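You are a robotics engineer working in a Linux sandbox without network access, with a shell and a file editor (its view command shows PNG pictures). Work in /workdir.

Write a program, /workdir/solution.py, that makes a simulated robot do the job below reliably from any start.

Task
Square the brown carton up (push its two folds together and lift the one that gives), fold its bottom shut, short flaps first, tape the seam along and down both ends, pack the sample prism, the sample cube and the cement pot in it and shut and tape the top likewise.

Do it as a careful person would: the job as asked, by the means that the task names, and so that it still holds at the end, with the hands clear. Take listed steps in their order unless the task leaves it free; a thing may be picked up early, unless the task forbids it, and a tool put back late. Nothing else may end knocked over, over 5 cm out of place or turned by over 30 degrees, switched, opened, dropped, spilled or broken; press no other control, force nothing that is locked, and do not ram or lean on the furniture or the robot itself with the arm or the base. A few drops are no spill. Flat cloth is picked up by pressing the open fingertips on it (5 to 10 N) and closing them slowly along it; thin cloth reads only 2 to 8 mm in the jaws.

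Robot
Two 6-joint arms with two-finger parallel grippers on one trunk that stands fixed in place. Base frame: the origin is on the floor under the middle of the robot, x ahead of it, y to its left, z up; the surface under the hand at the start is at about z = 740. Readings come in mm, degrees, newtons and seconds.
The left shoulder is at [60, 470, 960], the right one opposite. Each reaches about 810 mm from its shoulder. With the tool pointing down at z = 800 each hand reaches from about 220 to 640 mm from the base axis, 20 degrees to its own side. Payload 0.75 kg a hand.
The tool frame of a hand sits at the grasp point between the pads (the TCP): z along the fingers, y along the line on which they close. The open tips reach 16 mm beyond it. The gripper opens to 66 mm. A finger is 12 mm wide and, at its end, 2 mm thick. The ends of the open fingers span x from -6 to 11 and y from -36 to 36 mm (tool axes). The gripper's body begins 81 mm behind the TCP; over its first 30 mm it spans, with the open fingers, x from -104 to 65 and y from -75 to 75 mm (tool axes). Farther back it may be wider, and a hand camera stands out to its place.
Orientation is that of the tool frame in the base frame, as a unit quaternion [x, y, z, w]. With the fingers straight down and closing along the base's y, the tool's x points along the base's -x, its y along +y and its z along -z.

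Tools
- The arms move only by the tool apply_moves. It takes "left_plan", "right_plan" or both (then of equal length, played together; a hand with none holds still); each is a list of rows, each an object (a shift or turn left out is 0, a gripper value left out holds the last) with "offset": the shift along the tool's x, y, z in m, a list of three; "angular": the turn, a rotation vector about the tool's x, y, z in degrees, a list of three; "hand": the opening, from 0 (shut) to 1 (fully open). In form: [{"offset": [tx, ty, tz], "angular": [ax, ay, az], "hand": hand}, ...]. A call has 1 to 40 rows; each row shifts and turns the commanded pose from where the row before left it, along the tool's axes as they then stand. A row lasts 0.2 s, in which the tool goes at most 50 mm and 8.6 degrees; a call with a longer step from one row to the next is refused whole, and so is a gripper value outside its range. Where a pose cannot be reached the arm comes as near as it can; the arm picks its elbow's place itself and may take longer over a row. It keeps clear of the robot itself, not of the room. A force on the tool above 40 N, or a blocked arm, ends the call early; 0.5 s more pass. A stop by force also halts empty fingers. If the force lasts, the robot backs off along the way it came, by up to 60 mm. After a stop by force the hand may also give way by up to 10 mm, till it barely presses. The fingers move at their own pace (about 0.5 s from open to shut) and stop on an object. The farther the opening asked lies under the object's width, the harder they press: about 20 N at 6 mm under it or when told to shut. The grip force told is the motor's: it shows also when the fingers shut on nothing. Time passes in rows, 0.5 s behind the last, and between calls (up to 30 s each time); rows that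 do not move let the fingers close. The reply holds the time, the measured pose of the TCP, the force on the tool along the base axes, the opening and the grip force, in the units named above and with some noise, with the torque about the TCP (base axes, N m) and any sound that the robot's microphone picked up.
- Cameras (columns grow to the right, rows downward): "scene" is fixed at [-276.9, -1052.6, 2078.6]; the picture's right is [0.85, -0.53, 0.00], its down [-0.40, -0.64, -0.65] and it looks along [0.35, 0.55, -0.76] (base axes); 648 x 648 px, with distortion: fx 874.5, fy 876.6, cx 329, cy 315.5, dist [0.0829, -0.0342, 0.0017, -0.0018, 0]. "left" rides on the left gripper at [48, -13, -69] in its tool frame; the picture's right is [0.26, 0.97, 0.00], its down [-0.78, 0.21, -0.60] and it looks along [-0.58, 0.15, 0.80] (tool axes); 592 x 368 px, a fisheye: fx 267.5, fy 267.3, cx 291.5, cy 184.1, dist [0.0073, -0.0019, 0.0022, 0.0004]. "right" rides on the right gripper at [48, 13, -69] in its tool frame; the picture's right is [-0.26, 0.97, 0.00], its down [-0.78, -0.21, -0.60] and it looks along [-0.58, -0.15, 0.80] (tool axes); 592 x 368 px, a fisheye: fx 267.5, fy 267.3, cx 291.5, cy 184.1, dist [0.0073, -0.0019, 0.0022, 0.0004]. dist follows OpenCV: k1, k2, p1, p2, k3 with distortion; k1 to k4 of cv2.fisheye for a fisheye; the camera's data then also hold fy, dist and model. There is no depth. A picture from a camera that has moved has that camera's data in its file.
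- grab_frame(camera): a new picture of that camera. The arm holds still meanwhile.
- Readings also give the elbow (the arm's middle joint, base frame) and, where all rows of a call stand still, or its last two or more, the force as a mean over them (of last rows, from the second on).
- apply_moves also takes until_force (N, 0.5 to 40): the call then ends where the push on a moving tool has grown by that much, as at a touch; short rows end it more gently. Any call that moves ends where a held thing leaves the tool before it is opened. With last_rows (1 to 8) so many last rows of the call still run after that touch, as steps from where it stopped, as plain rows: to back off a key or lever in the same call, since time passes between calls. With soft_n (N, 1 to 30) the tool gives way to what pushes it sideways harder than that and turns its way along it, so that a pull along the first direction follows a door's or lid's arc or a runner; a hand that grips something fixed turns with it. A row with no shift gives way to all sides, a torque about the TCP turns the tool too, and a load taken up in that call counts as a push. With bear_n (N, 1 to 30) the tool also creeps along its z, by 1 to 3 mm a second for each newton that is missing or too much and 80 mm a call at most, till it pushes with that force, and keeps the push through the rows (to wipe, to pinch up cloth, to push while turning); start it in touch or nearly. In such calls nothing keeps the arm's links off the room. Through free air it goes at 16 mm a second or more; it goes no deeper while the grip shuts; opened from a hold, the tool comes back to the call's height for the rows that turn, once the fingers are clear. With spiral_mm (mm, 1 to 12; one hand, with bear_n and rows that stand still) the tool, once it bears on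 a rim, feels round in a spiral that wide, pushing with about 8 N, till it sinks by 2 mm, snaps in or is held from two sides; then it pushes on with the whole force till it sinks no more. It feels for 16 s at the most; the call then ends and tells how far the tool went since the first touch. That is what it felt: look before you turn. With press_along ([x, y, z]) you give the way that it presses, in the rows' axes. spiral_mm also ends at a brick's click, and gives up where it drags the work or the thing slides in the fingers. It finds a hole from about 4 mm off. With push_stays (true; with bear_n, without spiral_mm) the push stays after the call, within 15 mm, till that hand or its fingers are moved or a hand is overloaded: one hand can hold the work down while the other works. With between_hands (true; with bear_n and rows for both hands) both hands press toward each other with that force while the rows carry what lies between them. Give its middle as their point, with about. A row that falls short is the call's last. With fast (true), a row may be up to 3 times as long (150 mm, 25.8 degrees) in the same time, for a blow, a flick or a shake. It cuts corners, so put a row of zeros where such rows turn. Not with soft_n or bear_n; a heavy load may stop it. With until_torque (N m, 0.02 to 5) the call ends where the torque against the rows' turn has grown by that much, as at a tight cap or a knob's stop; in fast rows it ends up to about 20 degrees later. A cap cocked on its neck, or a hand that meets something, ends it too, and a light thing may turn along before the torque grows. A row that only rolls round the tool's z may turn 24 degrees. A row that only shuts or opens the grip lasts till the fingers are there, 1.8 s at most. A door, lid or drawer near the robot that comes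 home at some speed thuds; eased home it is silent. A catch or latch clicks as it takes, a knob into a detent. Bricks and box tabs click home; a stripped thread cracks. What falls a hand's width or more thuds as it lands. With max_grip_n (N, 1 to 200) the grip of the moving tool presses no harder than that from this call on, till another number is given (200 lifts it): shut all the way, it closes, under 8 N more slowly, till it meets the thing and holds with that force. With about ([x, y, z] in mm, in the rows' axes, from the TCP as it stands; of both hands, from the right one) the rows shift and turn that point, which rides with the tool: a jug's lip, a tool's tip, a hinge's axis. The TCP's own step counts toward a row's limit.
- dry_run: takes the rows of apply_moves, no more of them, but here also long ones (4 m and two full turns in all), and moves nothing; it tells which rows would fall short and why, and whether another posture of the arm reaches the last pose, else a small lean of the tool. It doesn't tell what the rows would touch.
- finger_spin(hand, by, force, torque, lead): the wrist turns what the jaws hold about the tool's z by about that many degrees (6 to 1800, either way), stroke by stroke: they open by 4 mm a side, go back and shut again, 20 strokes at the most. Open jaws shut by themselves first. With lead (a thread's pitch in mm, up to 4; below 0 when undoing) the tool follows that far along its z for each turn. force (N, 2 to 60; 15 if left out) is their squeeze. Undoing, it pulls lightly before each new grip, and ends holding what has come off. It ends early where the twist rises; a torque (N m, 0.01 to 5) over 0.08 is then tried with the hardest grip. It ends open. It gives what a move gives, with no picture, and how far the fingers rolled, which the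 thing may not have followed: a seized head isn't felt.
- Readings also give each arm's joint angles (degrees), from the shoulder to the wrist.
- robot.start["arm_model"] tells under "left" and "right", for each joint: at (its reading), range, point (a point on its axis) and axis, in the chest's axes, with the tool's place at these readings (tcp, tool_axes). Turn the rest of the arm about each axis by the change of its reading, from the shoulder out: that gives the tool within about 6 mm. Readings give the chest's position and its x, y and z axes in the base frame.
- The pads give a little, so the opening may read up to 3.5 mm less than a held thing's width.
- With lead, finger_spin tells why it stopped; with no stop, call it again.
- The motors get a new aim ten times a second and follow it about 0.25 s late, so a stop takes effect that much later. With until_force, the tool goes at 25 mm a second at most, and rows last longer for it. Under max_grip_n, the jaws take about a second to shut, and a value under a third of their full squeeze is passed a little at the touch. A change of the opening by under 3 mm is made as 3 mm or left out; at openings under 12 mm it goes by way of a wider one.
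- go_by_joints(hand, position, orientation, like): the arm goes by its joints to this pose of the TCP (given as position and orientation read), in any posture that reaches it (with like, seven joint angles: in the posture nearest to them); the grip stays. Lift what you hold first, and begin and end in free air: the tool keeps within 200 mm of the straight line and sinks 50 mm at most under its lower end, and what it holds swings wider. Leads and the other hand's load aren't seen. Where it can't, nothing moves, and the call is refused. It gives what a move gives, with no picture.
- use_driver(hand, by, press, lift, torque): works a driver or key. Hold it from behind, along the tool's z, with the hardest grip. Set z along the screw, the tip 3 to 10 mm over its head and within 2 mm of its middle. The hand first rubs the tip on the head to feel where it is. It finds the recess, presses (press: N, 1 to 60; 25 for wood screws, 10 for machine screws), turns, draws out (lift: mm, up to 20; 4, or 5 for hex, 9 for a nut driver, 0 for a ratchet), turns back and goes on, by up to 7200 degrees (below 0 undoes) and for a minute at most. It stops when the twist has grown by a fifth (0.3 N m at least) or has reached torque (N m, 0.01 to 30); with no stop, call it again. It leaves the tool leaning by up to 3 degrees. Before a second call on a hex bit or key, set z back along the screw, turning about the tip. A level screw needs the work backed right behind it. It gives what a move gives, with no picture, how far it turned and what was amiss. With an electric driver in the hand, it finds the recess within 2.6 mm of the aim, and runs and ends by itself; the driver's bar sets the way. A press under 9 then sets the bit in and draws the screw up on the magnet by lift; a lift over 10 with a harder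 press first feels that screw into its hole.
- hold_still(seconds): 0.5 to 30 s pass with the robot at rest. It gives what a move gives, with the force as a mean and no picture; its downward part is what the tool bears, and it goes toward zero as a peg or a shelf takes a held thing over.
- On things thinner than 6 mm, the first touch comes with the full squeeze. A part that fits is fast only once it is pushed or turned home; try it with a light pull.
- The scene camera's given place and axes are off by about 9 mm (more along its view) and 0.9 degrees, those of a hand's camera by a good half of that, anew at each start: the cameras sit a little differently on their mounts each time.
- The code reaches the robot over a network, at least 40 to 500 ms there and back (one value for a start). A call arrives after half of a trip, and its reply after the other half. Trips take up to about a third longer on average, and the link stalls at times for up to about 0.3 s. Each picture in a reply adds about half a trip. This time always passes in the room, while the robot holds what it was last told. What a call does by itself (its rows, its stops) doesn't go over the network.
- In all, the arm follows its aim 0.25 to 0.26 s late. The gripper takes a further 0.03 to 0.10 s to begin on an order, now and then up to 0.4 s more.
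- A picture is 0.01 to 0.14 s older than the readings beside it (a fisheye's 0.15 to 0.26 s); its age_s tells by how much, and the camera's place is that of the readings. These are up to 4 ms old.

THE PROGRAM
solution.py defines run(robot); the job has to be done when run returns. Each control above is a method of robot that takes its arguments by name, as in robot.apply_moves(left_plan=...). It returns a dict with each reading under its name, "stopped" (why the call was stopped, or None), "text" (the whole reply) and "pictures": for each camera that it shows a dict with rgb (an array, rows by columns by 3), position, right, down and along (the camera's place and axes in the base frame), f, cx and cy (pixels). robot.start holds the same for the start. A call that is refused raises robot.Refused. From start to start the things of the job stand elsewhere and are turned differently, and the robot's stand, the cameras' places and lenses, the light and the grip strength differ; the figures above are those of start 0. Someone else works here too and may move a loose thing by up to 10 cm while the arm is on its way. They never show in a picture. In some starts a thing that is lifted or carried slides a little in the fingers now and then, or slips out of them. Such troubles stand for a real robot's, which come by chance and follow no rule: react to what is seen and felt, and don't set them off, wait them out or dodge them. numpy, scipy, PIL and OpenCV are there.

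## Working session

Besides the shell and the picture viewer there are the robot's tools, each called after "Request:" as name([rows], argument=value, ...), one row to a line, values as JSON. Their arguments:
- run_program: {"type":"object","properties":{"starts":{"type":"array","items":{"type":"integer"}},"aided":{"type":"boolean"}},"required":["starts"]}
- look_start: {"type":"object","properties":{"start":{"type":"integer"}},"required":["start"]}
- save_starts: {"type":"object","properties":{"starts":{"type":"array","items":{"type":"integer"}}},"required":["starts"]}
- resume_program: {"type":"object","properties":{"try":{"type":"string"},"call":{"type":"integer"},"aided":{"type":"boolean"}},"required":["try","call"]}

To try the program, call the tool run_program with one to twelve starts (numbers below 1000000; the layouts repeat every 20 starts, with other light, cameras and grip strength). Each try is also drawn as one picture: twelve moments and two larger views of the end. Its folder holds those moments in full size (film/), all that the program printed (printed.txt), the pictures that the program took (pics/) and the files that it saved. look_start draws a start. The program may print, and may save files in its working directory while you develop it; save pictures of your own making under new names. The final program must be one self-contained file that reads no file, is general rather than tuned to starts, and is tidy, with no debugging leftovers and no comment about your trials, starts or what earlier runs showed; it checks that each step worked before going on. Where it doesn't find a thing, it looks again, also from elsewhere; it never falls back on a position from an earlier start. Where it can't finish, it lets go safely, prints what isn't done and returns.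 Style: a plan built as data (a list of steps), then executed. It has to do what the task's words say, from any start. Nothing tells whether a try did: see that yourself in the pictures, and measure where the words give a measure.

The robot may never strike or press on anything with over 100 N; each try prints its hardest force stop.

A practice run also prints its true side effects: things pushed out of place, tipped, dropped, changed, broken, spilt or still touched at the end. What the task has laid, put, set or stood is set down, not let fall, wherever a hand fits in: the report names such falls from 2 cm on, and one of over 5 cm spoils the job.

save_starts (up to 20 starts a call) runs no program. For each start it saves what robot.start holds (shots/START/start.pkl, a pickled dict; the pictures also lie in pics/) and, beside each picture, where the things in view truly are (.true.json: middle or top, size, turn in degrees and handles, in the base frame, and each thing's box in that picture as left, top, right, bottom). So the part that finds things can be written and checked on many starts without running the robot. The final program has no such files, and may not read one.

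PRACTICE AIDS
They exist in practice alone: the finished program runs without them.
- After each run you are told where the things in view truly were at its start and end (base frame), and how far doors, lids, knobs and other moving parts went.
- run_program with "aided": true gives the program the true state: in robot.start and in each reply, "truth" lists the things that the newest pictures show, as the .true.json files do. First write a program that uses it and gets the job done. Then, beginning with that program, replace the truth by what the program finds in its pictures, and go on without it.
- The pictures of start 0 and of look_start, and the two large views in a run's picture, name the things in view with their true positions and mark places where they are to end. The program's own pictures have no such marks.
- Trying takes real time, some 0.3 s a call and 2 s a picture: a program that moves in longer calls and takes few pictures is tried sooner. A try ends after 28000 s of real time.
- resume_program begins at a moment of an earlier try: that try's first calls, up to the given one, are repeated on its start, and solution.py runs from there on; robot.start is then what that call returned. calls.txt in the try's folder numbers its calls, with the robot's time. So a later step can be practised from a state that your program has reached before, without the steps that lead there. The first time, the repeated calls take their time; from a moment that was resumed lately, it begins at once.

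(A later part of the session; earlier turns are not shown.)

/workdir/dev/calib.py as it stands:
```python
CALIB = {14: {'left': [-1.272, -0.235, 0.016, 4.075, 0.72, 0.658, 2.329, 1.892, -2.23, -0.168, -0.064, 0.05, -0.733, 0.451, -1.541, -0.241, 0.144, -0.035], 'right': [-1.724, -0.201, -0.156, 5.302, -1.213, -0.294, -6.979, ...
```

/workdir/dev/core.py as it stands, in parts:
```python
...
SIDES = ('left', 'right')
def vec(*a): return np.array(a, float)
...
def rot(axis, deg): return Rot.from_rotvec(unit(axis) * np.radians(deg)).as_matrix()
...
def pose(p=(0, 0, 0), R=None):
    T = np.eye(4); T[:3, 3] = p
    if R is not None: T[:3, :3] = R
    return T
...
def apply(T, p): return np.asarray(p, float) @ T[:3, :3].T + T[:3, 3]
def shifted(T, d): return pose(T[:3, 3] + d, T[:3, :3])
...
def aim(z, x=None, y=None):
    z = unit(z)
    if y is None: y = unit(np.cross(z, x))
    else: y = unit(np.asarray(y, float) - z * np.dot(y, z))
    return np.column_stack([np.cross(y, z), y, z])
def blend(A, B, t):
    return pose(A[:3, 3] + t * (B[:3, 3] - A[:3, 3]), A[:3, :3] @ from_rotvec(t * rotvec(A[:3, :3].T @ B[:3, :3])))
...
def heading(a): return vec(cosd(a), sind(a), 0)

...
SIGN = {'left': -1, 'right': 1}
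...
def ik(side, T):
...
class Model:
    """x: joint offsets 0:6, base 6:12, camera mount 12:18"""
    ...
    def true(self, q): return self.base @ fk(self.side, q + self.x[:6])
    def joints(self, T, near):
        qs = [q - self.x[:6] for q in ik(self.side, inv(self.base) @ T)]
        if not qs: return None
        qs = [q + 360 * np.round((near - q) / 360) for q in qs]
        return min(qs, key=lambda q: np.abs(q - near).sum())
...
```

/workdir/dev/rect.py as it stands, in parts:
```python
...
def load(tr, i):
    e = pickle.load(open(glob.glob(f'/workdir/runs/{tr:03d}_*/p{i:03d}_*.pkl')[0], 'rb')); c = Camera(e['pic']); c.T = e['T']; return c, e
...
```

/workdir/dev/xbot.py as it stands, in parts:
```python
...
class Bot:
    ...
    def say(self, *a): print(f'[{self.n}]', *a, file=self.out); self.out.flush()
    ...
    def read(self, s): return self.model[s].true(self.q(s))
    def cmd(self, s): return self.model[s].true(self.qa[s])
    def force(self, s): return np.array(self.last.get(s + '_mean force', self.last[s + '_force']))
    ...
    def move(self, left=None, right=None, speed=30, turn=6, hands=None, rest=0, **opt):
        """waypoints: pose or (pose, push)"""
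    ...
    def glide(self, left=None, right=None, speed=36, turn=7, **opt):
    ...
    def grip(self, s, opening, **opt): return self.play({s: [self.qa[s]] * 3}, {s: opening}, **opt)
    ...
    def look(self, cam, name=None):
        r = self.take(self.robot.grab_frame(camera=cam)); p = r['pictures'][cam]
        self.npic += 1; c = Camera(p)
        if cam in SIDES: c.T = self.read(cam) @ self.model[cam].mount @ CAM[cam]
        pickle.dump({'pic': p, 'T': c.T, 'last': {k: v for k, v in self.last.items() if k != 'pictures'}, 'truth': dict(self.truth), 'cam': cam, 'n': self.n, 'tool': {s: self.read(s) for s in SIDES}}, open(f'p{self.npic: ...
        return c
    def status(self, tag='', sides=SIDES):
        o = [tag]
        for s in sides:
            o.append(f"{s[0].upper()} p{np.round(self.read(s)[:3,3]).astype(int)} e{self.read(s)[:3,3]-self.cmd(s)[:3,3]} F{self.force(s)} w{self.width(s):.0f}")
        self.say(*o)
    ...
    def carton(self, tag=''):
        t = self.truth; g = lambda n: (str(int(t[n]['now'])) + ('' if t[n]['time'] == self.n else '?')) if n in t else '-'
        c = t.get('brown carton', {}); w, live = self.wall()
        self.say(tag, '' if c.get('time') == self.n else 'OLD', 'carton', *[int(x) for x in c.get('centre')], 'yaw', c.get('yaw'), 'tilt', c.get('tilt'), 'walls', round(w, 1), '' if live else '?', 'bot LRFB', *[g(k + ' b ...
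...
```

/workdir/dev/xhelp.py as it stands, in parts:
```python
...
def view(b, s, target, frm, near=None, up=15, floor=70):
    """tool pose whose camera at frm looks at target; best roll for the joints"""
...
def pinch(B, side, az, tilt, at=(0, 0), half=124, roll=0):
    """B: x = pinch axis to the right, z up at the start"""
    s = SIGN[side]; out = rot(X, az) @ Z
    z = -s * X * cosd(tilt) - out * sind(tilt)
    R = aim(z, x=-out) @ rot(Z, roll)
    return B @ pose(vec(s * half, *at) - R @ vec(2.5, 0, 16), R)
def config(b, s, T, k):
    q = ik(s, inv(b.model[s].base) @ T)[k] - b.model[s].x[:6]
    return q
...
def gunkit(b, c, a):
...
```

View /workdir/tmp/s.png

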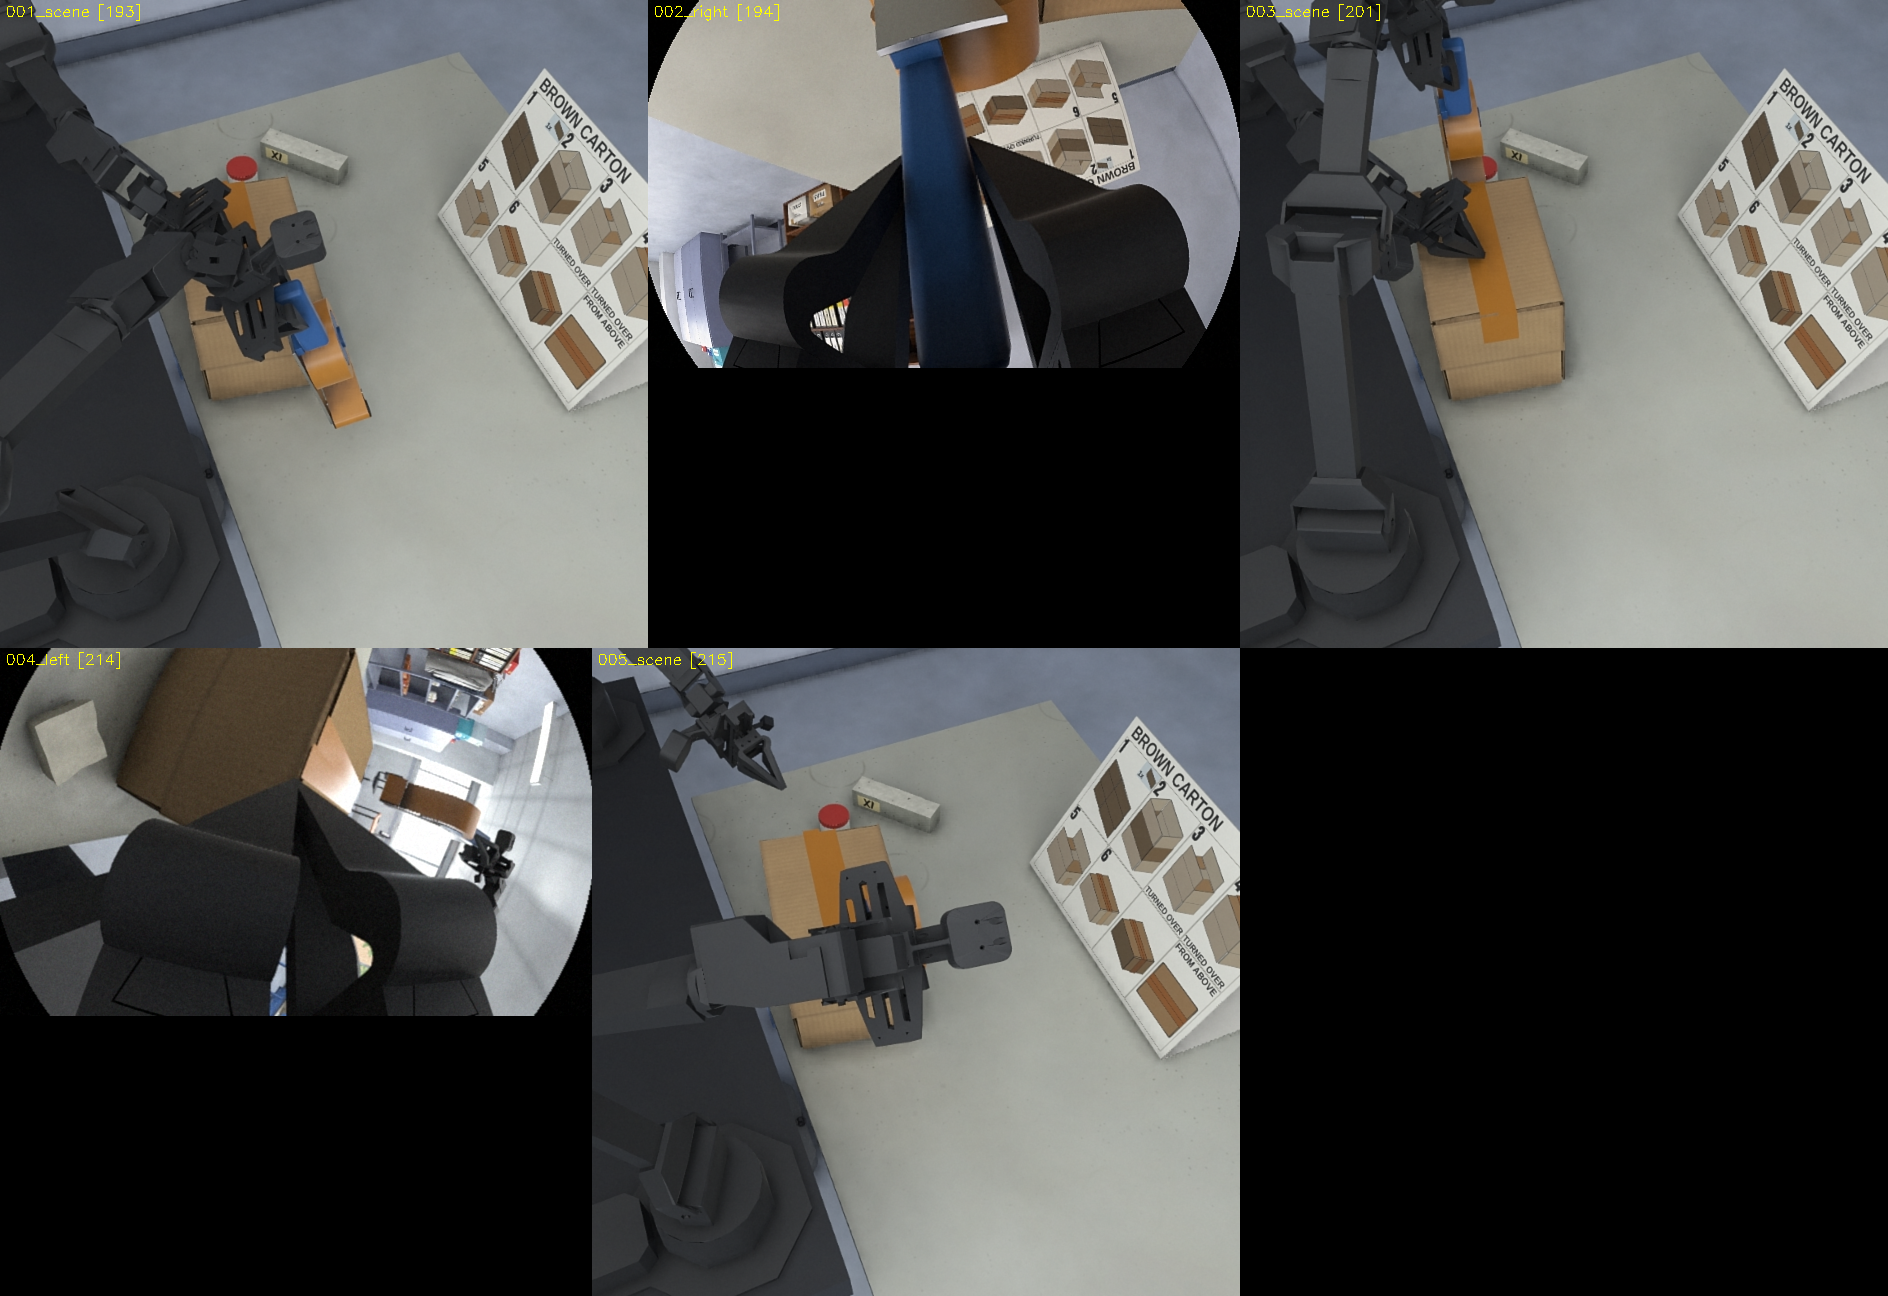

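```bash
cd /workdir; python3 - <<'E'
import pickle, cv2, numpy as np
o=[]
for f,(x0,y0) in (('runs/046_start14/p002_left.pkl',(270,40)),('runs/048_start14/p002_left.pkl',(250,40)),('runs/049_start14/p004_left.pkl',(250,30))):
    im=pickle.load(open(f,'rb'))['pic']['rgb'][:,:,::-1]; o.append(cv2.resize(np.clip(im[y0:y0+130,x0:x0+130]*1.5,0,255).astype(np.uint8),None,fx=4,fy=4,interpolation=cv2.INTER_CUBIC))
cv2.imwrite('tmp/s.png',np.hstack(o))
E
cat > dev/x35.py <<'E'
START = 14
def main(b):
    c = vec(327, -138, 881.5); a = heading(-99); n = np.cross(Z, a)
    W, st = gunkit(b, c, a)
    b.move(left=(b.cmd('left'), -16*Z), speed=5)
    for al, z, g, F in ((-136, 15, -86, 0*a), (-120, 15, -86, 5*a), (-112, 15, -86, 9*a), (-112, 15, -86, 9*a), (-112, 25, -86, 9*a), (-112, 35, -86, 9*a), (-112, 45, -86, 9*a), (-112, 30, -86, 9*a), (-112, 10, -86, 9*a), (-150, 10, -86, 0*a)):
        b.move(right=(W(al, z, g), F), speed=3, turn=2, rest=3); st((al, z))
    b.move(right=[W(-150, 100, -60)], speed=10, turn=3)
    b.move(left=shifted(b.cmd('left'), vec(-12, 6, 25)), speed=6); b.move(left=shifted(b.cmd('left'), vec(-100, 150, 40)))
    b.glide(left=view(b, 'left', c + 40*Z - 120*a, vec(330, 150, 1000), up=20)); b.look('left')
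    for g, als in ((-55, (-40, -70, -100)), (-95, (-20, 10, 40)), (-20, (50, 80, 110)), (0, (85, 100, 115))):
        b.say('gamma', g)
        b.move(right=W(als[0], 95, g), speed=15, turn=4)
        for al in als: b.move(right=(W(al, 64, g), -6*Z), speed=5, turn=2, rest=2); st(al)
        b.move(right=W(als[-1], 95, g), speed=5); b.move(right=W(als[-1] + 60, 170, -35), speed=10)
E
dev/go x35.py 49 196
```

```text
runs/049_start14 call 196
```

View /workdir/tmp/s.png

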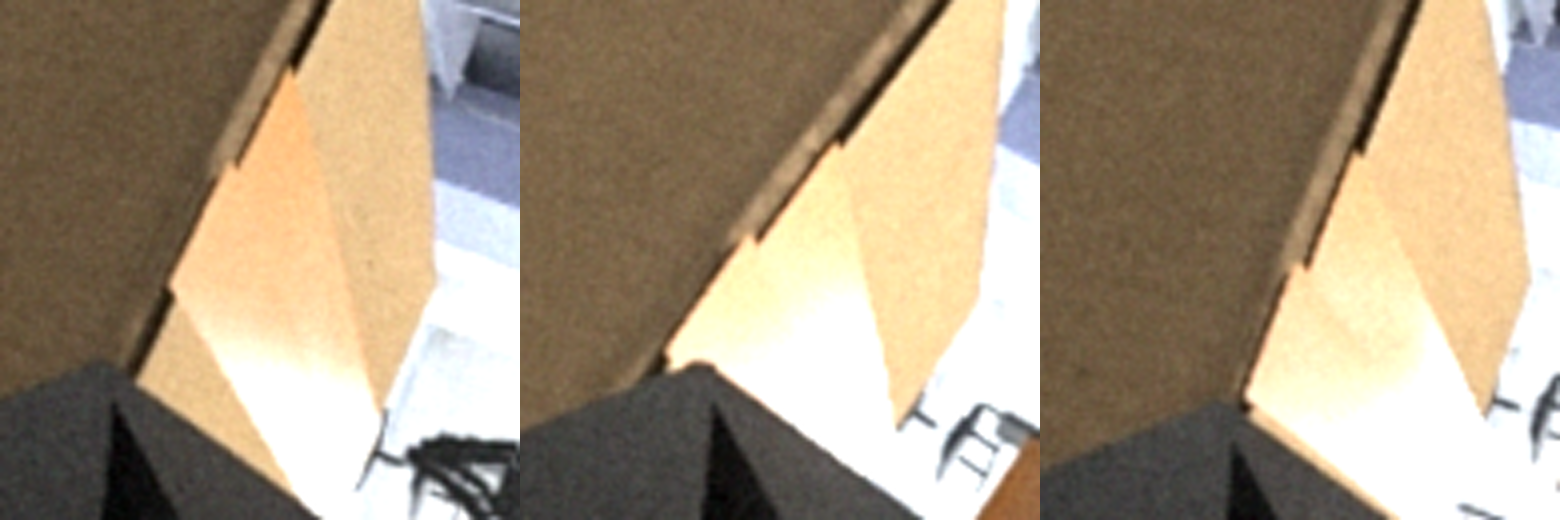

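Request:
resume_program(try="runs/049_start14", call=196, aided=true)

```text
start 14: the program ran to its end; ended at 415 s after 40 calls; force stops 0; side effects: sp gun is still touched; picture: runs/050_start14/film.png
truly, at the start (base frame, mm): brown carton middle [400.0, -165.0, 742.0], turned -90.0 degrees; sample prism middle [536.0, 168.0, 760.0], turned -50.0 degrees; brown carton inside top [350.0, -165.0, 828.0], turned -90.0 degrees; sample cube middle [318.0, 72.0, 765.0], turned -53.0 degrees; cement pot middle [417.0, 162.0, 763.0], turned 175.0 degrees; brown carton back wall middle [400.0, -335.0, 752.0], turned to 178.0 degrees (shut 90.0, open 0.0); brown carton right wall middle [400.0, -370.0, 745.0], turned to 2.0 degrees (shut 90.0, open 0.0); brown carton back top flap middle [499.0, -335.0, 752.0], turned to 0.0 degrees (shut 90.0, open 0.0); brown carton back bottom flap middle [301.0, -335.0, 752.0], turned to 0.0 degrees (shut 90.0, open 0.0); brown carton right top flap middle [495.0, -370.0, 745.0], turned to -0.0 degrees (shut 90.0, open 0.0); brown carton right bottom flap middle [305.0, -370.0, 745.0], turned to -0.0 degrees (shut 90.0, open 0.0); brown carton left wall middle [400.0, -130.0, 749.0], turned to 2.0 degrees (shut 90.0, open 0.0); brown carton front top flap middle [499.0, -165.0, 742.0], turned to 0.0 degrees (shut 90.0, open 0.0); brown carton front bottom flap middle [301.0, -165.0, 742.0], turned to 0.0 degrees (shut 90.0, open 0.0); brown carton left top flap middle [495.0, -130.0, 749.0], turned to 0.0 degrees (shut 90.0, open 0.0); brown carton left bottom flap middle [305.0, -130.0, 749.0], turned to 0.0 degrees (shut 90.0, open 0.0)
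truly, at the end (base frame, mm): brown carton middle [240.0, -118.0, 881.0], turned -99.0 degrees; sample prism middle [536.0, 168.0, 760.0], turned -50.0 degrees; brown carton inside top [325.0, -132.0, 931.0], turned -99.0 degrees; sample cube middle [309.0, 72.0, 765.0], turned -60.0 degrees; cement pot middle [417.0, 162.0, 763.0], turned 175.0 degrees; blue tape gun middle [289.0, -392.0, 1175.0], turned 80.0 degrees; brown carton left wall middle [345.0, -15.0, 881.0], turned to 87.7 degrees (shut 90.0, open 0.0); brown carton left bottom flap middle [336.0, -58.0, 931.0], turned to 92.6 degrees (shut 90.0, open 0.0); brown carton front bottom flap middle [282.0, -125.0, 937.0], turned to 90.3 degrees (shut 90.0, open 0.0); brown carton left top flap middle [345.0, -16.0, 787.0], turned to 1.0 degrees (shut 90.0, open 0.0); brown carton back bottom flap middle [367.0, -146.0, 937.0], turned to 90.3 degrees (shut 90.0, open 0.0); brown carton back wall middle [410.0, -153.0, 881.0], turned to 92.3 degrees (shut 90.0, open 0.0); brown carton front top flap middle [240.0, -118.0, 783.0], turned to 0.7 degrees (shut 90.0, open 0.0); brown carton right bottom flap middle [313.0, -213.0, 931.0], turned to 93.1 degrees (shut 90.0, open 0.0); brown carton back top flap middle [410.0, -153.0, 783.0], turned to 0.1 degrees (shut 90.0, open 0.0); brown carton right wall middle [305.0, -256.0, 881.0], turned to 87.7 degrees (shut 90.0, open 0.0)
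truly, parts that move: brown carton back wall turns from 90 (shut) to 0 (open) degrees: 178 at the start, 92.2 to 178 on the way, 92.3 at the end; brown carton right wall turns from 90 (shut) to 0 (open) degrees: 2 at the start, 2 to 87.8 on the way, 87.7 at the end; brown carton back top flap turns from 90 (shut) to 0 (open) degrees: 0 at the start, -0.8 to 0.1 on the way, 0.1 at the end; brown carton back bottom flap turns from 90 (shut) to 0 (open) degrees: 0 at the start, 0 to 90.3 on the way, 90.3 at the end; brown carton right top flap turns from 90 (shut) to 0 (open) degrees: -0 at the start, -0 to -0 on the way, -0 at the end; brown carton right bottom flap turns from 90 (shut) to 0 (open) degrees: -0 at the start, -0 to 93.2 on the way, 93.1 at the end; brown carton left wall turns from 90 (shut) to 0 (open) degrees: 2 at the start, 2 to 87.8 on the way, 87.7 at the end; brown carton front top flap turns from 90 (shut) to 0 (open) degrees: 0 at the start, 0 to 1.6 on the way, 0.7 at the end
```

```bash
cd /workdir; dev/lg | cut -c1-150; python3 dev/show.py 50 c3
```

```text
[196] hold: handle at [-3.3 -1.5  4.9] pivot 22.7 in plane -1.3 roller [351.1  13.3 882.2] F [-3.3 -8.  -8.8] 
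[198] (-136, 15) roller [-137.2    2.1   14.7] gamma -78 slip [ 0.  -0.   0.2] F [ 4.4 10.1  0.3] box [242, -121, 881] -99.0 [90, 90]
[199]   ! {'heard': 'rip'}
[199] (-120, 15) roller [-132.5    5.    13.2] gamma -76 slip [-0.  -0.7  4.2] F [ 3.4 10.1 -2.2] box [242, -121, 881] -99.0 [90, 90]
[200] (-112, 15) roller [-132.7    7.9   15.6] gamma -74 slip [-0.  -0.8  7.6] F [ 1.8  8.9 -7. ] box [241, -121, 881] -99.0 [90, 90]
[201] (-112, 15) roller [-132.7    7.9   15.6] gamma -74 slip [-0.  -0.7  7.5] F [ 1.9  9.1 -6.4] box [241, -122, 881] -99.0 [90, 90]
[202]   ! {'heard': 'rip'}
[202] (-112, 25) roller [-133.6    9.4   21.5] gamma -73 slip [-0.1 -1.3  7.8] F [ 3.4 12.8 -4.2] box [241, -122, 881] -99.0 [90, 90]
[203] (-112, 35) roller [-131.7   10.5   31.4] gamma -73 slip [-0.  -1.   7.3] F [ 2.9 11.1 -5.3] box [241, -122, 881] -99.0 [90, 90]
[204]   ! {'heard': 'rip'}
[204] (-112, 45) roller [-132.1    9.3   44.3] gamma -71 slip [-0.  -0.6  7.5] F [ 4.5 14.6 -1.4] box [241, -122, 881] -99.0 [90, 90]
[205]   ! {'heard': 'rip'}
[205] (-112, 30) roller [-133.    12.    31.4] gamma -73 slip [-0.  -0.8  7.8] F [-1.2  0.6 -7.9] box [241, -122, 881] -99.0 [90, 90]
[206]   ! {'heard': 'snap'}
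[206] (-112, 10) roller [-131.2   14.1    8.9] gamma -75 slip [-0.  -0.7  7.3] F [-2.7 -1.9 -6.5] box [241, -122, 881] -99.0 [90, 90]
[207] (-150, 10) roller [-158.7    3.6    6.9] gamma -75 slip [ 0.  -0.4  2.2] F [4.  9.5 0.5] box [241, -122, 881] -99.0 [90, 90]
[212] gamma -55
[214]   ! {'heard': 'rip'}
[214] -40 roller [-47.7   6.2  68.9] gamma -53 slip [ 0.  -0.7  1.8] F [1.3 0.9 6.2] box [239, -118, 881] -99.0 [90, 90]
[215]   ! {'heard': 'rip'}
[215] -70 roller [-79.2   4.9  68.2] gamma -52 slip [ 0.  -0.9  2.5] F [-1.2 -2.8  2.3] box [239, -118, 881] -99.0 [90, 90]
[216]   ! {'heard': 'rip'}
[216] -100 roller [-106.4    6.    68.9] gamma -53 slip [ 0.  -1.   2.1] F [-0.6 -2.2  1.8] box [239, -118, 881] -99.0 [90, 90]
[218]   ! {'heard': 'snap'}
[218] gamma -95
[220]   ! {'heard': 'rip'}
[220] -20 roller [-22.3   3.2  68.7] gamma -87 slip [ 0.  -0.4  0.6] F [-2.2 -3.7  6.7] box [240, -118, 881] -99.0 [90, 90]
[221]   ! {'heard': 'rip'}
[221] 10 roller [ 3.3 -0.7 69.4] gamma -90 slip [-0.   0.1  0.8] F [1.9 3.8 8.7] box [240, -118, 881] -99.0 [90, 90]
[222]   ! {'heard': 'rip'}
[222] 40 roller [34.3  1.5 69.9] gamma -93 slip [ 0.  -0.2  0. ] F [ 2.3  6.2 13.3] box [240, -118, 881] -99.0 [90, 90]
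[223]   ! {'heard': 'rip'}
[224]   ! {'heard': 'snap'}
[224] gamma -20
[226]   ! {'heard': 'rip'}
[226] 50 roller [45.9  3.2 68.2] gamma -18 slip [ 0.  -0.8  2.3] F [ 0.2 -1.   2.9] box [240, -118, 881] -99.0 [90, 90]
[227]   ! {'heard': 'rip'}
[227] 80 roller [74.5  1.8 67.2] gamma -18 slip [ 0.  -0.8  2.3] F [-1.   2.7 -1.5] box [240, -118, 881] -99.0 [90, 90]
[228]   ! {'heard': 'rip, rip'}
[228] 110 roller [103.5   0.7  67.6] gamma -18 slip [ 0.  -0.4  2.4] F [-1.   3.  -0.7] box [240, -118, 881] -99.0 [90, 90]
[230]   ! {'heard': 'snap'}
[230] gamma 0
[232]   ! {'heard': 'rip'}
[232] 85 roller [83.5  2.1 67.5] gamma 1 slip [ 0.  -0.5  1.7] F [ 0.7 -0.9  1.8] box [240, -118, 881] -99.0 [90, 90]
[233] 100 roller [96.8  1.3 67.5] gamma 1 slip [ 0.  -0.6  2. ] F [-0.4  2.6  0.2] box [240, -118, 881] -99.0 [90, 90]
[234] 115 roller [111.9   1.7  67.5] gamma 1 slip [ 0.  -0.7  2.1] F [-0.6  2.6  0.2] box [240, -118, 881] -99.0 [90, 90]
[236]   ! {'heard': 'snap'}
```

View /workdir/tmp/s.png

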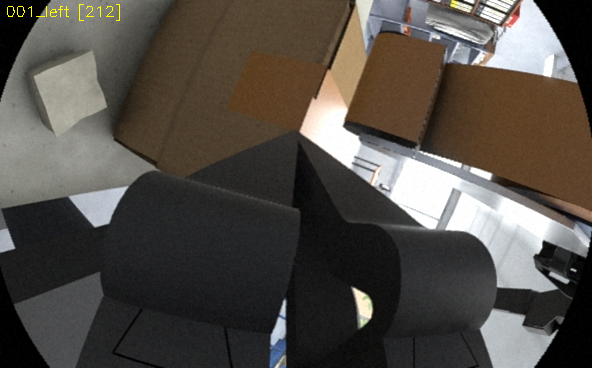

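```bash
cd /workdir
cat dev/x15.py dev/x16.py; echo; cat dev/x21.py; echo; cat dev/x22.py; echo; cat dev/x25.py
```

```text
START = 14
def main(b):
    C = pose((400, -165, 740), rot(Z, -90)); u = C[:3, 0]
    P = lambda a, z, v=0: apply(C, (a, v, z))
    R = lambda a, z, el=70: tip(P(a, z), -u, el, roll=90, at=(2.5, 0, 16))
    arc = lambda th, r=170: vec(122 + r*cosd(th), 4.5 + r*sind(th))
    b.move(right=(R(*arc(135), 70), -u - 3*Z), rest=1, speed=8); b.status('135', ['right']); b.carton()
    for th in range(125, 59, -10):
        b.move(right=(R(*arc(th, 172), 62 + (th - 90) / 5), -Z), rest=1, speed=8); b.status('', ['right']); b.carton(f'back th{th}')
    b.move(right=shifted(b.cmd('right'), 60*Z + 30*u)); b.carton(); b.wait(5); b.look('scene'); b.carton(); b.wait(30); b.carton()
START = 14
def main(b):
    B0 = pose((401, -171 - 20, 829), rot(Z, -90)); a = B0[:3, 0]; f = 10
    H = lambda B, s, d=0: pinch(B, s, 90, 15, (0, 28), 124 + d, 0 if s == 'left' else 180)
    def rep(tag):
        b.carton(tag); t = b.truth
        b.say('     ', *[f"{s[0]} {apply(b.read(s), (2.5, 0, 16))} F{b.force(s)}" for s in SIDES], t['right wall']['centre'], t['left wall']['centre'])
    b.joints('left', config(b, 'left', shifted(H(B0, 'left', 40), 120*Z), 1))
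    b.glide(right=config(b, 'right', shifted(H(B0, 'right', 60), 120*Z), 0))
    b.move(left=H(B0, 'left', 30), right=H(B0, 'right', 30), rest=1, hands={'left': 1, 'right': 1}); b.look('scene')
    b.move(left=H(B0, 'left'), right=H(B0, 'right'), rest=1, speed=8); rep(0)
    for g in (3, 6, f):
        b.move(left=(H(B0, 'left'), g*a), right=(H(B0, 'right'), -g*a), rest=1, speed=8); rep(g)
    B1 = pose((370, -105, 740 + 141.5), rot(Z, -90) @ rot(X, -90))
    path = [shifted(B0, 50*Z)] + [pose(blend(B0, B1, t)[:3, 3] * (1, 1, 0) + (0, 0, 740 + z), rot(Z, -90) @ rot(X, -90*t)) for t, z in ((.25, 180), (.5, 195), (.75, 190), (1, 175))] + [shifted(B1, 10*Z), shifted(B1, -3*Z)]
    for B in path:
        a = B[:3, 0]
        b.move(left=(H(B, 'left'), f*a), right=(H(B, 'right'), -f*a), speed=15, turn=4); rep('')
    b.look('scene')
    b.move(left=H(B1, 'left', 20), right=H(B1, 'right', 20), speed=10, rest=1); b.carton()
    b.move(left=shifted(H(B1, 'left', 70), 100*Z), right=shifted(H(B1, 'right', 70), 100*Z)); b.look('scene'); b.carton(); b.say(boxtruth(b, 0))

START = 14
def main(b):
    c = vec(361.5, -104, 881.5); a = heading(-87.3)
    def S(s, phi, rho=60, el=None):
        o = SIGN[s] * a; p = c + 120*o + 52*Z + rho * (cosd(phi)*Z - sind(phi)*o) + 4 * (cosd(phi)*o + sind(phi)*Z)
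        return tip(p, -o, 35 + phi * 35 / 135 + max(0, phi - 130) * .3, at=(0, 0, 16))
    b.look('scene')
    for phi in (136, 142, 148, 154, 160):
        b.move(left=S('left', phi), right=S('right', phi), rest=2, speed=8); b.status(phi); b.carton()
        if max(abs(b.force(s)[2]) for s in SIDES) > 12: break
    b.look('scene'); b.look('left')
    for phi in (130, 110, 90, 70, 50):
        b.move(left=S('left', phi), right=S('right', phi), rest=2, speed=8); b.status(phi); b.carton()
    b.move(**{s: shifted(S(s, 0), 60*Z + 60*SIGN[s]*a) for s in SIDES}); b.look('scene'); b.carton(); b.say(boxtruth(b, 0))

START = 14
def main(b):
    c = vec(367, -106.5, 881.5); a = heading(-88); n = heading(2)
    def pt(o, phi, rho, al): return c + al*a + 85*o + 55.5*Z + rho * (cosd(phi)*Z - sind(phi)*o) + 5 * (cosd(phi)*o + sind(phi)*Z)
    L = lambda p: tip(p, heading(-35), 35, roll=-90, at=(2.5, 0, 16)); R = lambda p: tip(p, heading(110), 50, roll=0, at=(0, 0, 16))
    l = lambda phi, rho=66: L(pt(-n, phi, rho, 70)); r = lambda phi, rho=62: R(pt(n, phi, rho, 80))
    b.move(**{s: shifted(b.cmd(s), 40*Z) for s in SIDES})
    b.glide(left=config(b, 'left', shifted(l(0), -50*n + 80*Z), 0), right=config(b, 'right', shifted(r(0), 50*n + 70*Z + 60*a), 0))
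    b.look('scene'); b.say(compliance('left', b.qa['left']), compliance('right', b.qa['right']))
    path = lambda phi: {'left': l(phi), 'right': r(phi)}
    track(b, path, [-15], tol=3)
    track(b, path, [0, 8, 16, 24, 32, 40, 50, 60, 70, 80, 88])
    b.look('scene'); b.look('left'); b.look('right')
    b.move(left=shifted(l(90), 60*Z - 20*n), right=shifted(r(90), 60*Z + 20*n), speed=6); b.move(left=shifted(l(90), 120*Z - 60*n), right=shifted(r(90), 120*Z + 100*a)); b.look('scene'); b.carton()

START = 14
def main(b):
    c = vec(367, -106.5, 881.5); a = heading(-88); n = heading(2)
    def pt(o, phi, rho, al): return c + al*a + 85*o + 55.5*Z + rho * (cosd(phi)*Z - sind(phi)*o) + 5 * (cosd(phi)*o + sind(phi)*Z)
    L = lambda p, el: tip(p, heading(-42), el, roll=90, at=(2.5, 0, 16)); R = lambda p: tip(p, heading(110), 50, roll=0, at=(0, 0, 16))
    l = lambda phi, rho=66: L(pt(-n, phi, rho, 70), 33 + max(phi, 0) / 90 * 12); r = lambda phi, rho=60: R(pt(n, phi, rho, 95))
    b.move(**{s: shifted(b.cmd(s), 40*Z) for s in SIDES})
    b.glide(left=config(b, 'left', shifted(l(0), -50*n + 70*Z - 60*a), 0), right=config(b, 'right', shifted(r(0), 50*n + 70*Z + 60*a), 0))
    b.move(left=shifted(l(0), -50*n + 20*Z)); b.look('scene')
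    path = lambda phi: {'left': l(phi), 'right': r(phi)}
    track(b, path, [-15], tol=3, tries=1)
    track(b, path, [0, 8, 16, 24, 32, 40, 50, 60, 70, 80, 88], show=False, gain=.5); b.carton()
    b.move(right=(r(90), -9*Z), left=(l(88), -4*Z), rest=1); b.status(); b.carton()
    b.move(left=(l(84, 66), -3*Z), speed=5); b.move(left=(l(85, 96), -3*Z), speed=5, rest=1); b.status(); b.carton()
    b.move(left=(l(90, 96), -12*Z), speed=5, rest=2); b.status('press'); b.carton()
    b.move(right=shifted(r(90), 30*Z), speed=8); b.move(right=shifted(r(90), 100*Z + 100*a)); b.look('scene'); b.status('alone'); b.carton()
    G = pose((414, -606, 740), rot(Z, 10)); gx = G[:3, 0]
    T = tip(apply(G, (-76, -17, 39)), gx, 90, at=(2, 0, 0))
    b.glide(right=shifted(T, 200*Z)); b.grip('right', 1); b.move(right=T, rest=2); b.status('at', ['right'])
    b.grip('right', 0, max_grip_n=12); b.wait(1); b.look('scene')
    b.mem['hold'] = inv(b.read('right')) @ G
    b.move(right=(shifted(T, 270*Z), 4*Z), speed=10, rest=2)
    b.move(right=(turned(b.cmd('right'), G[:3, 1], -8), 4*Z), speed=10, turn=2, rest=4)
    b.grip('right', 0, max_grip_n=200); b.wait(1); b.look('right'); truehold(b); b.status()
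```

```bash
cd /workdir; python3 - <<'E'
import json
for t in json.load(open('shots/14/pics/000_scene.true.json')):
    if 'carton' not in t['name'] or t['name']=='brown carton': print(t)
E
cat dev/vis0.py dev/cal4.py
```

```text
from scipy import ndimage as ndi
DIM = dict(L=240.0, W=170.0, t=3.5, hl=55.5, hs=52.0, fl=86.3, fs=86.0, gl=2.5, gs=2.5)
WALLS = ('front', 'right', 'back', 'left')
def panels(shear, flaps=None, D=DIM):
    """Boxes (centre, axes, half sizes) in the carton's frame."""
    L, W, t = D['L'], D['W'], D['t']
    e = vec(cosd(shear), 0, sind(shear)); a = vec(-L / 2, 0, t / 2); b = vec(L / 2, 0, t / 2)
    corners = [a, b, b + W * e, a + W * e]
    C, A, H = [], [], []
    for i, w in enumerate(WALLS):
        p, q = corners[i], corners[(i + 1) % 4]; d = unit(q - p); n = np.cross(d, Y); size = np.linalg.norm(q - p)
        long = i % 2 == 0; h = D['hl'] if long else D['hs']; f = D['fl'] if long else D['fs']; g = D['gl'] if long else D['gs']
        c = (p + q) / 2 - n * t / 2
        C.append(c); A.append(np.column_stack([d, Y, n])); H.append((size / 2, h, t / 2))
        for k, end in ((-1, 'bottom'), (1, 'top')):
            ang = (flaps or {}).get(f'{w} {end}', 0.0)
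            v = k * Y * cosd(ang) + n * sind(ang)
            C.append(c + k * h * Y + v * f / 2); A.append(np.column_stack([d, v, np.cross(d, v)])); H.append((size / 2 - g, f / 2, t / 2))
    return np.array(C), np.array(A), np.array(H)
def cast(boxes, o, d):
    C, A, H = boxes
    lo = np.einsum('bij,bi->bj', A, o - C)[:, None, :]; ld = np.einsum('bij,ni->bnj', A, d)
    ld = np.where(np.abs(ld) < 1e-9, 1e-9, ld)
    t1 = (-H[:, None] - lo) / ld; t2 = (H[:, None] - lo) / ld
    near = np.minimum(t1, t2); tn = near.max(2); tf = np.maximum(t1, t2).min(2)
    tn = np.where((tn <= tf) & (tn > 0), tn, np.inf)
    return tn.min(0), tn.argmin(0)
def edge_samples(boxes, step=8.0):
    idx, loc, tan = [], [], []
    for b, h in enumerate(boxes[2]):
        for ax in (0, 1):
            n = max(2, int(2 * h[ax] / step)); s = (np.arange(n) + 0.5) / n * 2 - 1
            for u in (-1, 1):
                for w in (-1, 1):
                    P = np.zeros((n, 3)); P[:, ax] = s; P[:, 1 - ax] = u; P[:, 2] = w
                    idx += [b] * n; loc.append(P); tan += [ax] * n
    return np.array(idx), np.vstack(loc), np.array(tan)
def place(boxes, idx, loc): return boxes[0][idx] + np.einsum('nij,nj->ni', boxes[1][idx], loc * boxes[2][idx])
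def sample(img, uv): return ndi.map_coordinates(img, [uv[..., 1], uv[..., 0]], order=1, mode='nearest')
def outline(cam, Tc, boxes, S, px=1.0):
    """Samples on the silhouette: indices, pixel places, outward normals."""
    idx, loc, tan = S; P = place(boxes, idx, loc)
    uv = cam.project(P, Tc); t = cam.project(P + boxes[1][idx, :, tan], Tc) - uv
    t /= np.linalg.norm(t, axis=1, keepdims=True) + 1e-9; n = np.column_stack([-t[:, 1], t[:, 0]])
    h, w = cam.rgb.shape[:2]
    k = np.where((uv[:, 0] > 3) & (uv[:, 0] < w - 4) & (uv[:, 1] > 3) & (uv[:, 1] < h - 4) & (apply(inv(Tc), P)[:, 2] > 10))[0]
    def free(d): return np.isinf(cast(boxes, Tc[:3, 3], cam.local_rays(uv[k] + d * n[k]) @ Tc[:3, :3].T)[0])
    a, b = free(0.15) & free(4), free(-0.15) & free(-4)
    a2, b2 = free(2), free(-2)
    a &= ~b2; b &= ~a2
    n[k[b]] *= -1; k = k[a ^ b]
    return k, uv[k], n[k]
def features(cam):
    f = cv2.GaussianBlur(cam.rgb.astype(np.float32), (0, 0), 0.6)
    s = f.sum(2); return (f[..., 0] - f[..., 2]) / (s + 20), s / 3
def search(brown, grey, uv, n, reach):
    s = np.arange(-reach - 3, reach + 3.01, 0.5); P = uv[:, None] + s[None, :, None] * n[:, None]
    B = sample(brown, P); G = sample(grey, P)
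    g = B[:, :-6] - B[:, 6:]; sc = s[3:-3]
    dark = ndi.minimum_filter1d(G, 14, axis=1)[:, 3:-3]
    g = np.where(dark > 45, g, 0) * (1 - 0.3 * np.abs(sc) / reach)
    j = np.clip(g.argmax(1), 1, len(sc) - 2); r = np.arange(len(j))
    a, b, c = g[r, j - 1], g[r, j], g[r, j + 1]
    off = sc[j] + 0.5 * np.clip((a - c) / (2 * (a - 2 * b + c) - 1e-9), -1, 1)
    return off, (b > 0.07) & (a > 0) & (c > 0)
def nudge(T, x): return T @ pose(x[:3], from_rotvec(x[3:6]))
def fit_camera(cam, Tc, boxes):
    S = edge_samples(boxes); brown, grey = features(cam)
    for reach in (35, 30, 20, 12, 8, 4, 3, 3):
        k, uv, n = outline(cam, Tc, boxes, S); off, ok = search(brown, grey, uv, n, reach)
        k, uv, n, off = k[ok], uv[ok], n[ok], off[ok]; P = place(boxes, S[0][k], S[1][k]); tgt = uv + n * off[:, None]
        w = vec(1, 1, 1, 1, 1, 1) * (0.5 if reach > 10 else 0.02)
        r = least_squares(lambda x: np.r_[((cam.project(P, nudge(Tc, x)) - tgt) * n).sum(1), x * w], np.zeros(6), loss='cauchy', f_scale=max(0.5, reach / 6))
        Tc = nudge(Tc, r.x)
    return Tc, k, tgt, n, r.fun[:-6]
import glob,sys
for f in ('core','xhelp','vis0'): exec(open(f'/workdir/dev/{f}.py').read())
np.set_printoptions(precision=2, suppress=True, linewidth=200)
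out={}
for d in sorted(glob.glob('/workdir/runs/004_*')):
    D=pickle.load(open(d+'/cal.pkl','rb')); st=int(d.split('start')[1]); out[st]={}
    for side in SIDES:
        E=[e for e in D if e['side']==side and np.sqrt(np.mean(np.minimum(e['res']**2,4)))<0.35]
        Q=np.array([np.delete(e['last'][side+'_joint angles'],2) for e in E]); M=np.array([inv(fk(side,q))@Camera(e['pic']).T for q,e in zip(Q,E)])
        if side=='left': print('mount',M.mean(0)[:3].tolist(),M[:,:3,3].std(0))
        boxes=panels(2.2); S=edge_samples(boxes); cam=Camera(E[0]['pic'])
        I=np.concatenate([[i]*len(e['k']) for i,e in enumerate(E)])
        P=np.vstack([apply(e['C'],place(boxes,S[0][e['k']],S[1][e['k']])) for e in E]); tgt=np.vstack([e['tgt'] for e in E]); n=np.vstack([e['n'] for e in E])
        def res(x):
            m=Model(side,x); T=m.true(Q)@m.mount@M
            L=np.einsum('nji,nj->ni',T[I,:3,:3],P-T[I,:3,3])
            return np.r_[((cam.lens(L)-tgt)*n).sum(1),x/np.array([2,2,2,5,2,2,4,4,4,.5,.5,.5,4,4,4,.5,.5,.5])]
        r=least_squares(res,np.zeros(18),loss='soft_l1',f_scale=0.5)
        print(st,side,'px',np.sqrt(np.mean(np.minimum(r.fun[:-18]**2,9))),r.x[:6],r.x[6:12],r.x[12:])
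        out[st][side]=np.round(r.x,3).tolist()
open('/workdir/dev/calib.py','w').write('CALIB = '+repr(out)+'\n')Traceback (most recent call last):
  File "<stdin>", line 3, in <module>
TypeError: string indices must be integers, not 'str'
```

```bash
cd /workdir; cat > tmp/t.py <<'E'
exec(open('dev/core.py').read()); exec(open('dev/xhelp.py').read())
def path(s, roll, sense, t0, t1):
    for t in np.linspace(0,1,13):
        B = pose((322, -135+55*t, 740+np.interp(t,(0,.1,.55,.85,1),(141,178,178,115,59))), rot(Z,-97)@rot(X,sense*180*t))
        yield pinch(B, s, 0, t0+(t1-t0)*t, (0,-16), 124, roll)
for s in SIDES:
  for sense in (-1,1):
    for roll,t0,t1 in ((180,25,-35),(0,25,-40)):
      for k in (0,1):
        Q=[]
        for T in path(s,roll,sense,t0,t1):
            q = ik(s,T)[k] if not Q else Model(s).joints(T,Q[-1]); Q.append(q)
        Q=np.array(Q); print(s,sense,roll,k,'margin',round(min(map(margin,Q))),'step',np.abs(np.diff(Q,axis=0)).max().round(),Q[0].round(),Q[6].round(),Q[-1].round())
E
python3 tmp/t.py
```

```text
left -1 180 0 margin -52 step 27.0 [ 44.  34. 105.  99.  48.  47.] [ 42.  33. 119. 126.  72. 113.] [ 40.  32. 111.  91.  43. 227.]
left -1 180 1 margin 31 step 27.0 [  44.   34.  105.  -81.  -48. -133.] [ 42.  33. 119. -54. -72. -67.] [ 40.  32. 111. -89. -43.  47.]
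left -1 0 0 margin 34 step 30.0 [  44.   33.  104.   99.   47. -132.] [ 42.  32. 119. 129.  71. -68.] [ 41.  31. 110.  84.  40.  55.]
left -1 0 1 margin -60 step 30.0 [ 44.  33. 104. -81. -47.  48.] [ 42.  32. 119. -51. -71. 112.] [ 41.  31. 110. -96. -40. 235.]
left 1 180 0 margin 30 step 23.0 [ 44.  34. 105.  99.  48.  47.] [ 36.  39. 103. 109.  76. -55.] [  40.   32.  111.   91.   43. -133.]
left 1 180 1 margin -138 step 23.0 [  44.   34.  105.  -81.  -48. -133.] [  36.   39.  103.  -71.  -76. -235.] [  40.   32.  111.  -89.  -43. -313.]
left 1 0 0 margin -130 step 23.0 [  44.   33.  104.   99.   47. -132.] [  36.   40.  102.  107.   77. -233.] [  41.   31.  110.   84.   40. -305.]
left 1 0 1 margin 27 step 23.0 [ 44.  33. 104. -81. -47.  48.] [ 36.  40. 102. -73. -77. -53.] [  41.   31.  110.  -96.  -40. -125.]
right -1 180 0 margin -26 step 22.0 [  4.  13. 148.  92.  63.  21.] [ 10.  21. 155. 112.  89.  94.] [ 22.  18. 144. 106.  48. 201.]
right -1 180 1 margin 16 step 22.0 [   4.   13.  148.  -88.  -63. -159.] [ 10.  21. 155. -68. -89. -86.] [ 22.  18. 144. -74. -48.  21.]
right -1 0 0 margin 17 step 25.0 [   5.   12.  148.   92.   63. -158.] [ 10.  21. 155. 115.  89. -87.] [ 24.  16. 143. 102.  42.  27.]
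right -1 0 1 margin -32 step 25.0 [  5.  12. 148. -88. -63.  22.] [ 10.  21. 155. -65. -89.  93.] [ 24.  16. 143. -78. -42. 207.]
right 1 180 0 margin 16 step 23.0 [  4.  13. 148.  92.  63.  21.] [  5.  25. 140.  97.  88. -75.] [  22.   18.  144.  106.   48. -159.]
right 1 180 1 margin -164 step 23.0 [   4.   13.  148.  -88.  -63. -159.] [   5.   25.  140.  -83.  -88. -255.] [  22.   18.  144.  -74.  -48. -339.]
right 1 0 0 margin -158 step 22.0 [   5.   12.  148.   92.   63. -158.] [   5.   25.  139.   94.   89. -254.] [  24.   16.  143.  102.   42. -333.]
right 1 0 1 margin 16 step 22.0 [  5.  12. 148. -88. -63.  22.] [  5.  25. 139. -86. -89. -74.] [  24.   16.  143.  -78.  -42. -153.]
```

```bash
cd /workdir; cat > dev/x36.py <<'E'
START = 14
def boxframe(b, z, guess):
    if globals().get('DRY'): return guess
    b.look('scene'); t = b.truth['brown carton']; a = heading(t['yaw']); n = np.cross(Z, a); p = vec(*t['centre'])
    if np.dot(p - guess[:3, 3], n) > 0: n = -n
    c = p + 86.9 * n; a = a * np.sign(a @ guess[:3, 0])
    return pose(vec(c[0], c[1], z), np.column_stack([a, np.cross(Z, a), Z]))
def down(b, p, y, lean=0):
    best = None
    for k in (1, -1):
        T = pose(p, aim(-Z, y=k * y)); q = config(b, 'left', T, 0)
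        if best is None or abs(q[5]) < best[0]: best = (abs(q[5]), T)
    return best[1]
def main(b):
    T = down(b, vec(309, 72, 786), heading(-60)); P = down(b, vec(290, 230, 786), heading(-60))
    b.glide(left=shifted(T, 170*Z), hands={'left': 1}); b.move(left=T, rest=2, speed=15); b.grip('left', 0, max_grip_n=200); b.status('cube', ['left'])
    b.move(left=[shifted(T, 15*Z), shifted(P, 15*Z)], speed=15, rest=3); b.status('', ['left']); b.move(left=P, speed=5, rest=2); b.grip('left', 1); b.move(left=shifted(P, 120*Z))
    B0 = boxframe(b, 881.5, pose((322, -135, 881.5), rot(Z, -100))); b.say(B0); f = 10
    H = lambda B, s, t, d=0: pinch(B, s, 0, 25 - 65 * t, (0, -16), 124 + d, 0)
    def rep(tag):
        b.carton(tag); b.say('     ', *[f"{s[0]} {apply(b.read(s), (2.5, 0, 16))} F{b.force(s)}" for s in SIDES])
    b.glide(**{s: config(b, s, shifted(H(B0, s, 0, 50), 100*Z), 0) for s in SIDES}, hands={'right': 1})
    b.move(**{s: H(B0, s, 0, 30) for s in SIDES}, rest=1)
    b.move(**{s: H(B0, s, 0) for s in SIDES}, rest=1, speed=8); rep(0); a = B0[:3, 0]
    b.move(**{s: (H(B0, s, 0), -SIGN[s]*f*a) for s in SIDES}, rest=1, speed=4); rep(f)
    G = pose((320, -80, 0), rot(Z, -95))
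    for t, z in ((0, 165), (.1, 180), (.25, 185), (.4, 185), (.55, 175), (.7, 150), (.85, 118), (1, 85), (1, 66), (1, 56)):
        B = blend(B0, G, t) @ pose(R=rot(X, -180*t)); B[2, 3] = 740 + z; a = B[:3, 0]
        b.move(**{s: (H(B, s, t), -SIGN[s]*f*a) for s in SIDES}, speed=15, turn=5); rep(t)
        if t == .55: b.look('scene')
    b.look('scene')
    b.move(**{s: H(B, s, 1, 20) for s in SIDES}, speed=8, rest=1); b.carton()
    b.move(**{s: shifted(H(B, s, 1, 70), 100*Z) for s in SIDES}); b.look('scene'); b.carton()
E
dev/go x36.py 46 218
```

```text
runs/046_start14 call 218
```

Request:
resume_program(try="runs/046_start14", call=218, aided=true)

```text
start 14: the program ran to its end; ended at 408 s after 27 calls; force stops 0; side effects: none; picture: runs/051_start14/film.png
truly, at the start (base frame, mm): brown carton middle [400.0, -165.0, 742.0], turned -90.0 degrees; sample prism middle [536.0, 168.0, 760.0], turned -50.0 degrees; brown carton inside top [350.0, -165.0, 828.0], turned -90.0 degrees; sample cube middle [318.0, 72.0, 765.0], turned -53.0 degrees; cement pot middle [417.0, 162.0, 763.0], turned 175.0 degrees; brown carton back wall middle [400.0, -335.0, 752.0], turned to 178.0 degrees (shut 90.0, open 0.0); brown carton right wall middle [400.0, -370.0, 745.0], turned to 2.0 degrees (shut 90.0, open 0.0); brown carton back top flap middle [499.0, -335.0, 752.0], turned to 0.0 degrees (shut 90.0, open 0.0); brown carton back bottom flap middle [301.0, -335.0, 752.0], turned to 0.0 degrees (shut 90.0, open 0.0); brown carton right top flap middle [495.0, -370.0, 745.0], turned to -0.0 degrees (shut 90.0, open 0.0); brown carton right bottom flap middle [305.0, -370.0, 745.0], turned to -0.0 degrees (shut 90.0, open 0.0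); brown carton left wall middle [400.0, -130.0, 749.0], turned to 2.0 degrees (shut 90.0, open 0.0); brown carton front top flap middle [499.0, -165.0, 742.0], turned to 0.0 degrees (shut 90.0, open 0.0); brown carton front bottom flap middle [301.0, -165.0, 742.0], turned to 0.0 degrees (shut 90.0, open 0.0); brown carton left top flap middle [495.0, -130.0, 749.0], turned to 0.0 degrees (shut 90.0, open 0.0); brown carton left bottom flap middle [305.0, -130.0, 749.0], turned to 0.0 degrees (shut 90.0, open 0.0)
truly, at the end (base frame, mm): brown carton middle [220.0, -71.0, 881.0], turned -93.0 degrees; sample prism middle [536.0, 168.0, 760.0], turned -50.0 degrees; brown carton inside top [306.0, -76.0, 931.0], turned -93.0 degrees; sample cube middle [289.0, 231.0, 765.0], turned -60.0 degrees; brown carton right wall middle [300.0, -201.0, 881.0], turned to 87.9 degrees (shut 90.0, open 0.0); brown carton right bottom flap middle [303.0, -158.0, 931.0], turned to 92.5 degrees (shut 90.0, open 0.0); brown carton left bottom flap middle [309.0, 0.0, 932.0], turned to 92.0 degrees (shut 90.0, open 0.0); brown carton right top flap middle [299.0, -199.0, 787.0], turned to 1.4 degrees (shut 90.0, open 0.0); brown carton back bottom flap middle [350.0, -84.0, 937.0], turned to 90.2 degrees (shut 90.0, open 0.0); brown carton front bottom flap middle [263.0, -73.0, 937.0], turned to 90.1 degrees (shut 90.0, open 0.0); brown carton back wall middle [393.0, -87.0, 881.0], turned to 92.1 degrees (shut 90.0, open 0.0); brown carton back top flap middle [392.0, -87.0, 783.0], turned to 1.0 degrees (shut 90.0, open 0.0); brown carton front top flap middle [219.0, -71.0, 783.0], turned to -0.5 degrees (shut 90.0, open 0.0); blue tape gun middle [424.0, -607.0, 769.0], turned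 10.0 degrees
truly, parts that move: brown carton back wall turns from 90 (shut) to 0 (open) degrees: 178 at the start, 92.1 to 178 on the way, 92.1 at the end; brown carton right wall turns from 90 (shut) to 0 (open) degrees: 2 at the start, 2 to 87.9 on the way, 87.9 at the end; brown carton back top flap turns from 90 (shut) to 0 (open) degrees: 0 at the start, -1.2 to 9.9 on the way, 1 at the end; brown carton back bottom flap turns from 90 (shut) to 0 (open) degrees: 0 at the start, 0 to 90.4 on the way, 90.2 at the end; brown carton right top flap turns from 90 (shut) to 0 (open) degrees: -0 at the start, -0.1 to 1.8 on the way, 1.4 at the end; brown carton right bottom flap turns from 90 (shut) to 0 (open) degrees: -0 at the start, -0 to 93.2 on the way, 92.5 at the end; brown carton left wall turns from 90 (shut) to 0 (open) degrees: 2 at the start, 2 to 2 on the way, 2 at the end; brown carton front top flap turns from 90 (shut) to 0 (open) degrees: 0 at the start, -5.1 to 1.8 on the way, -0.5 at the end
```

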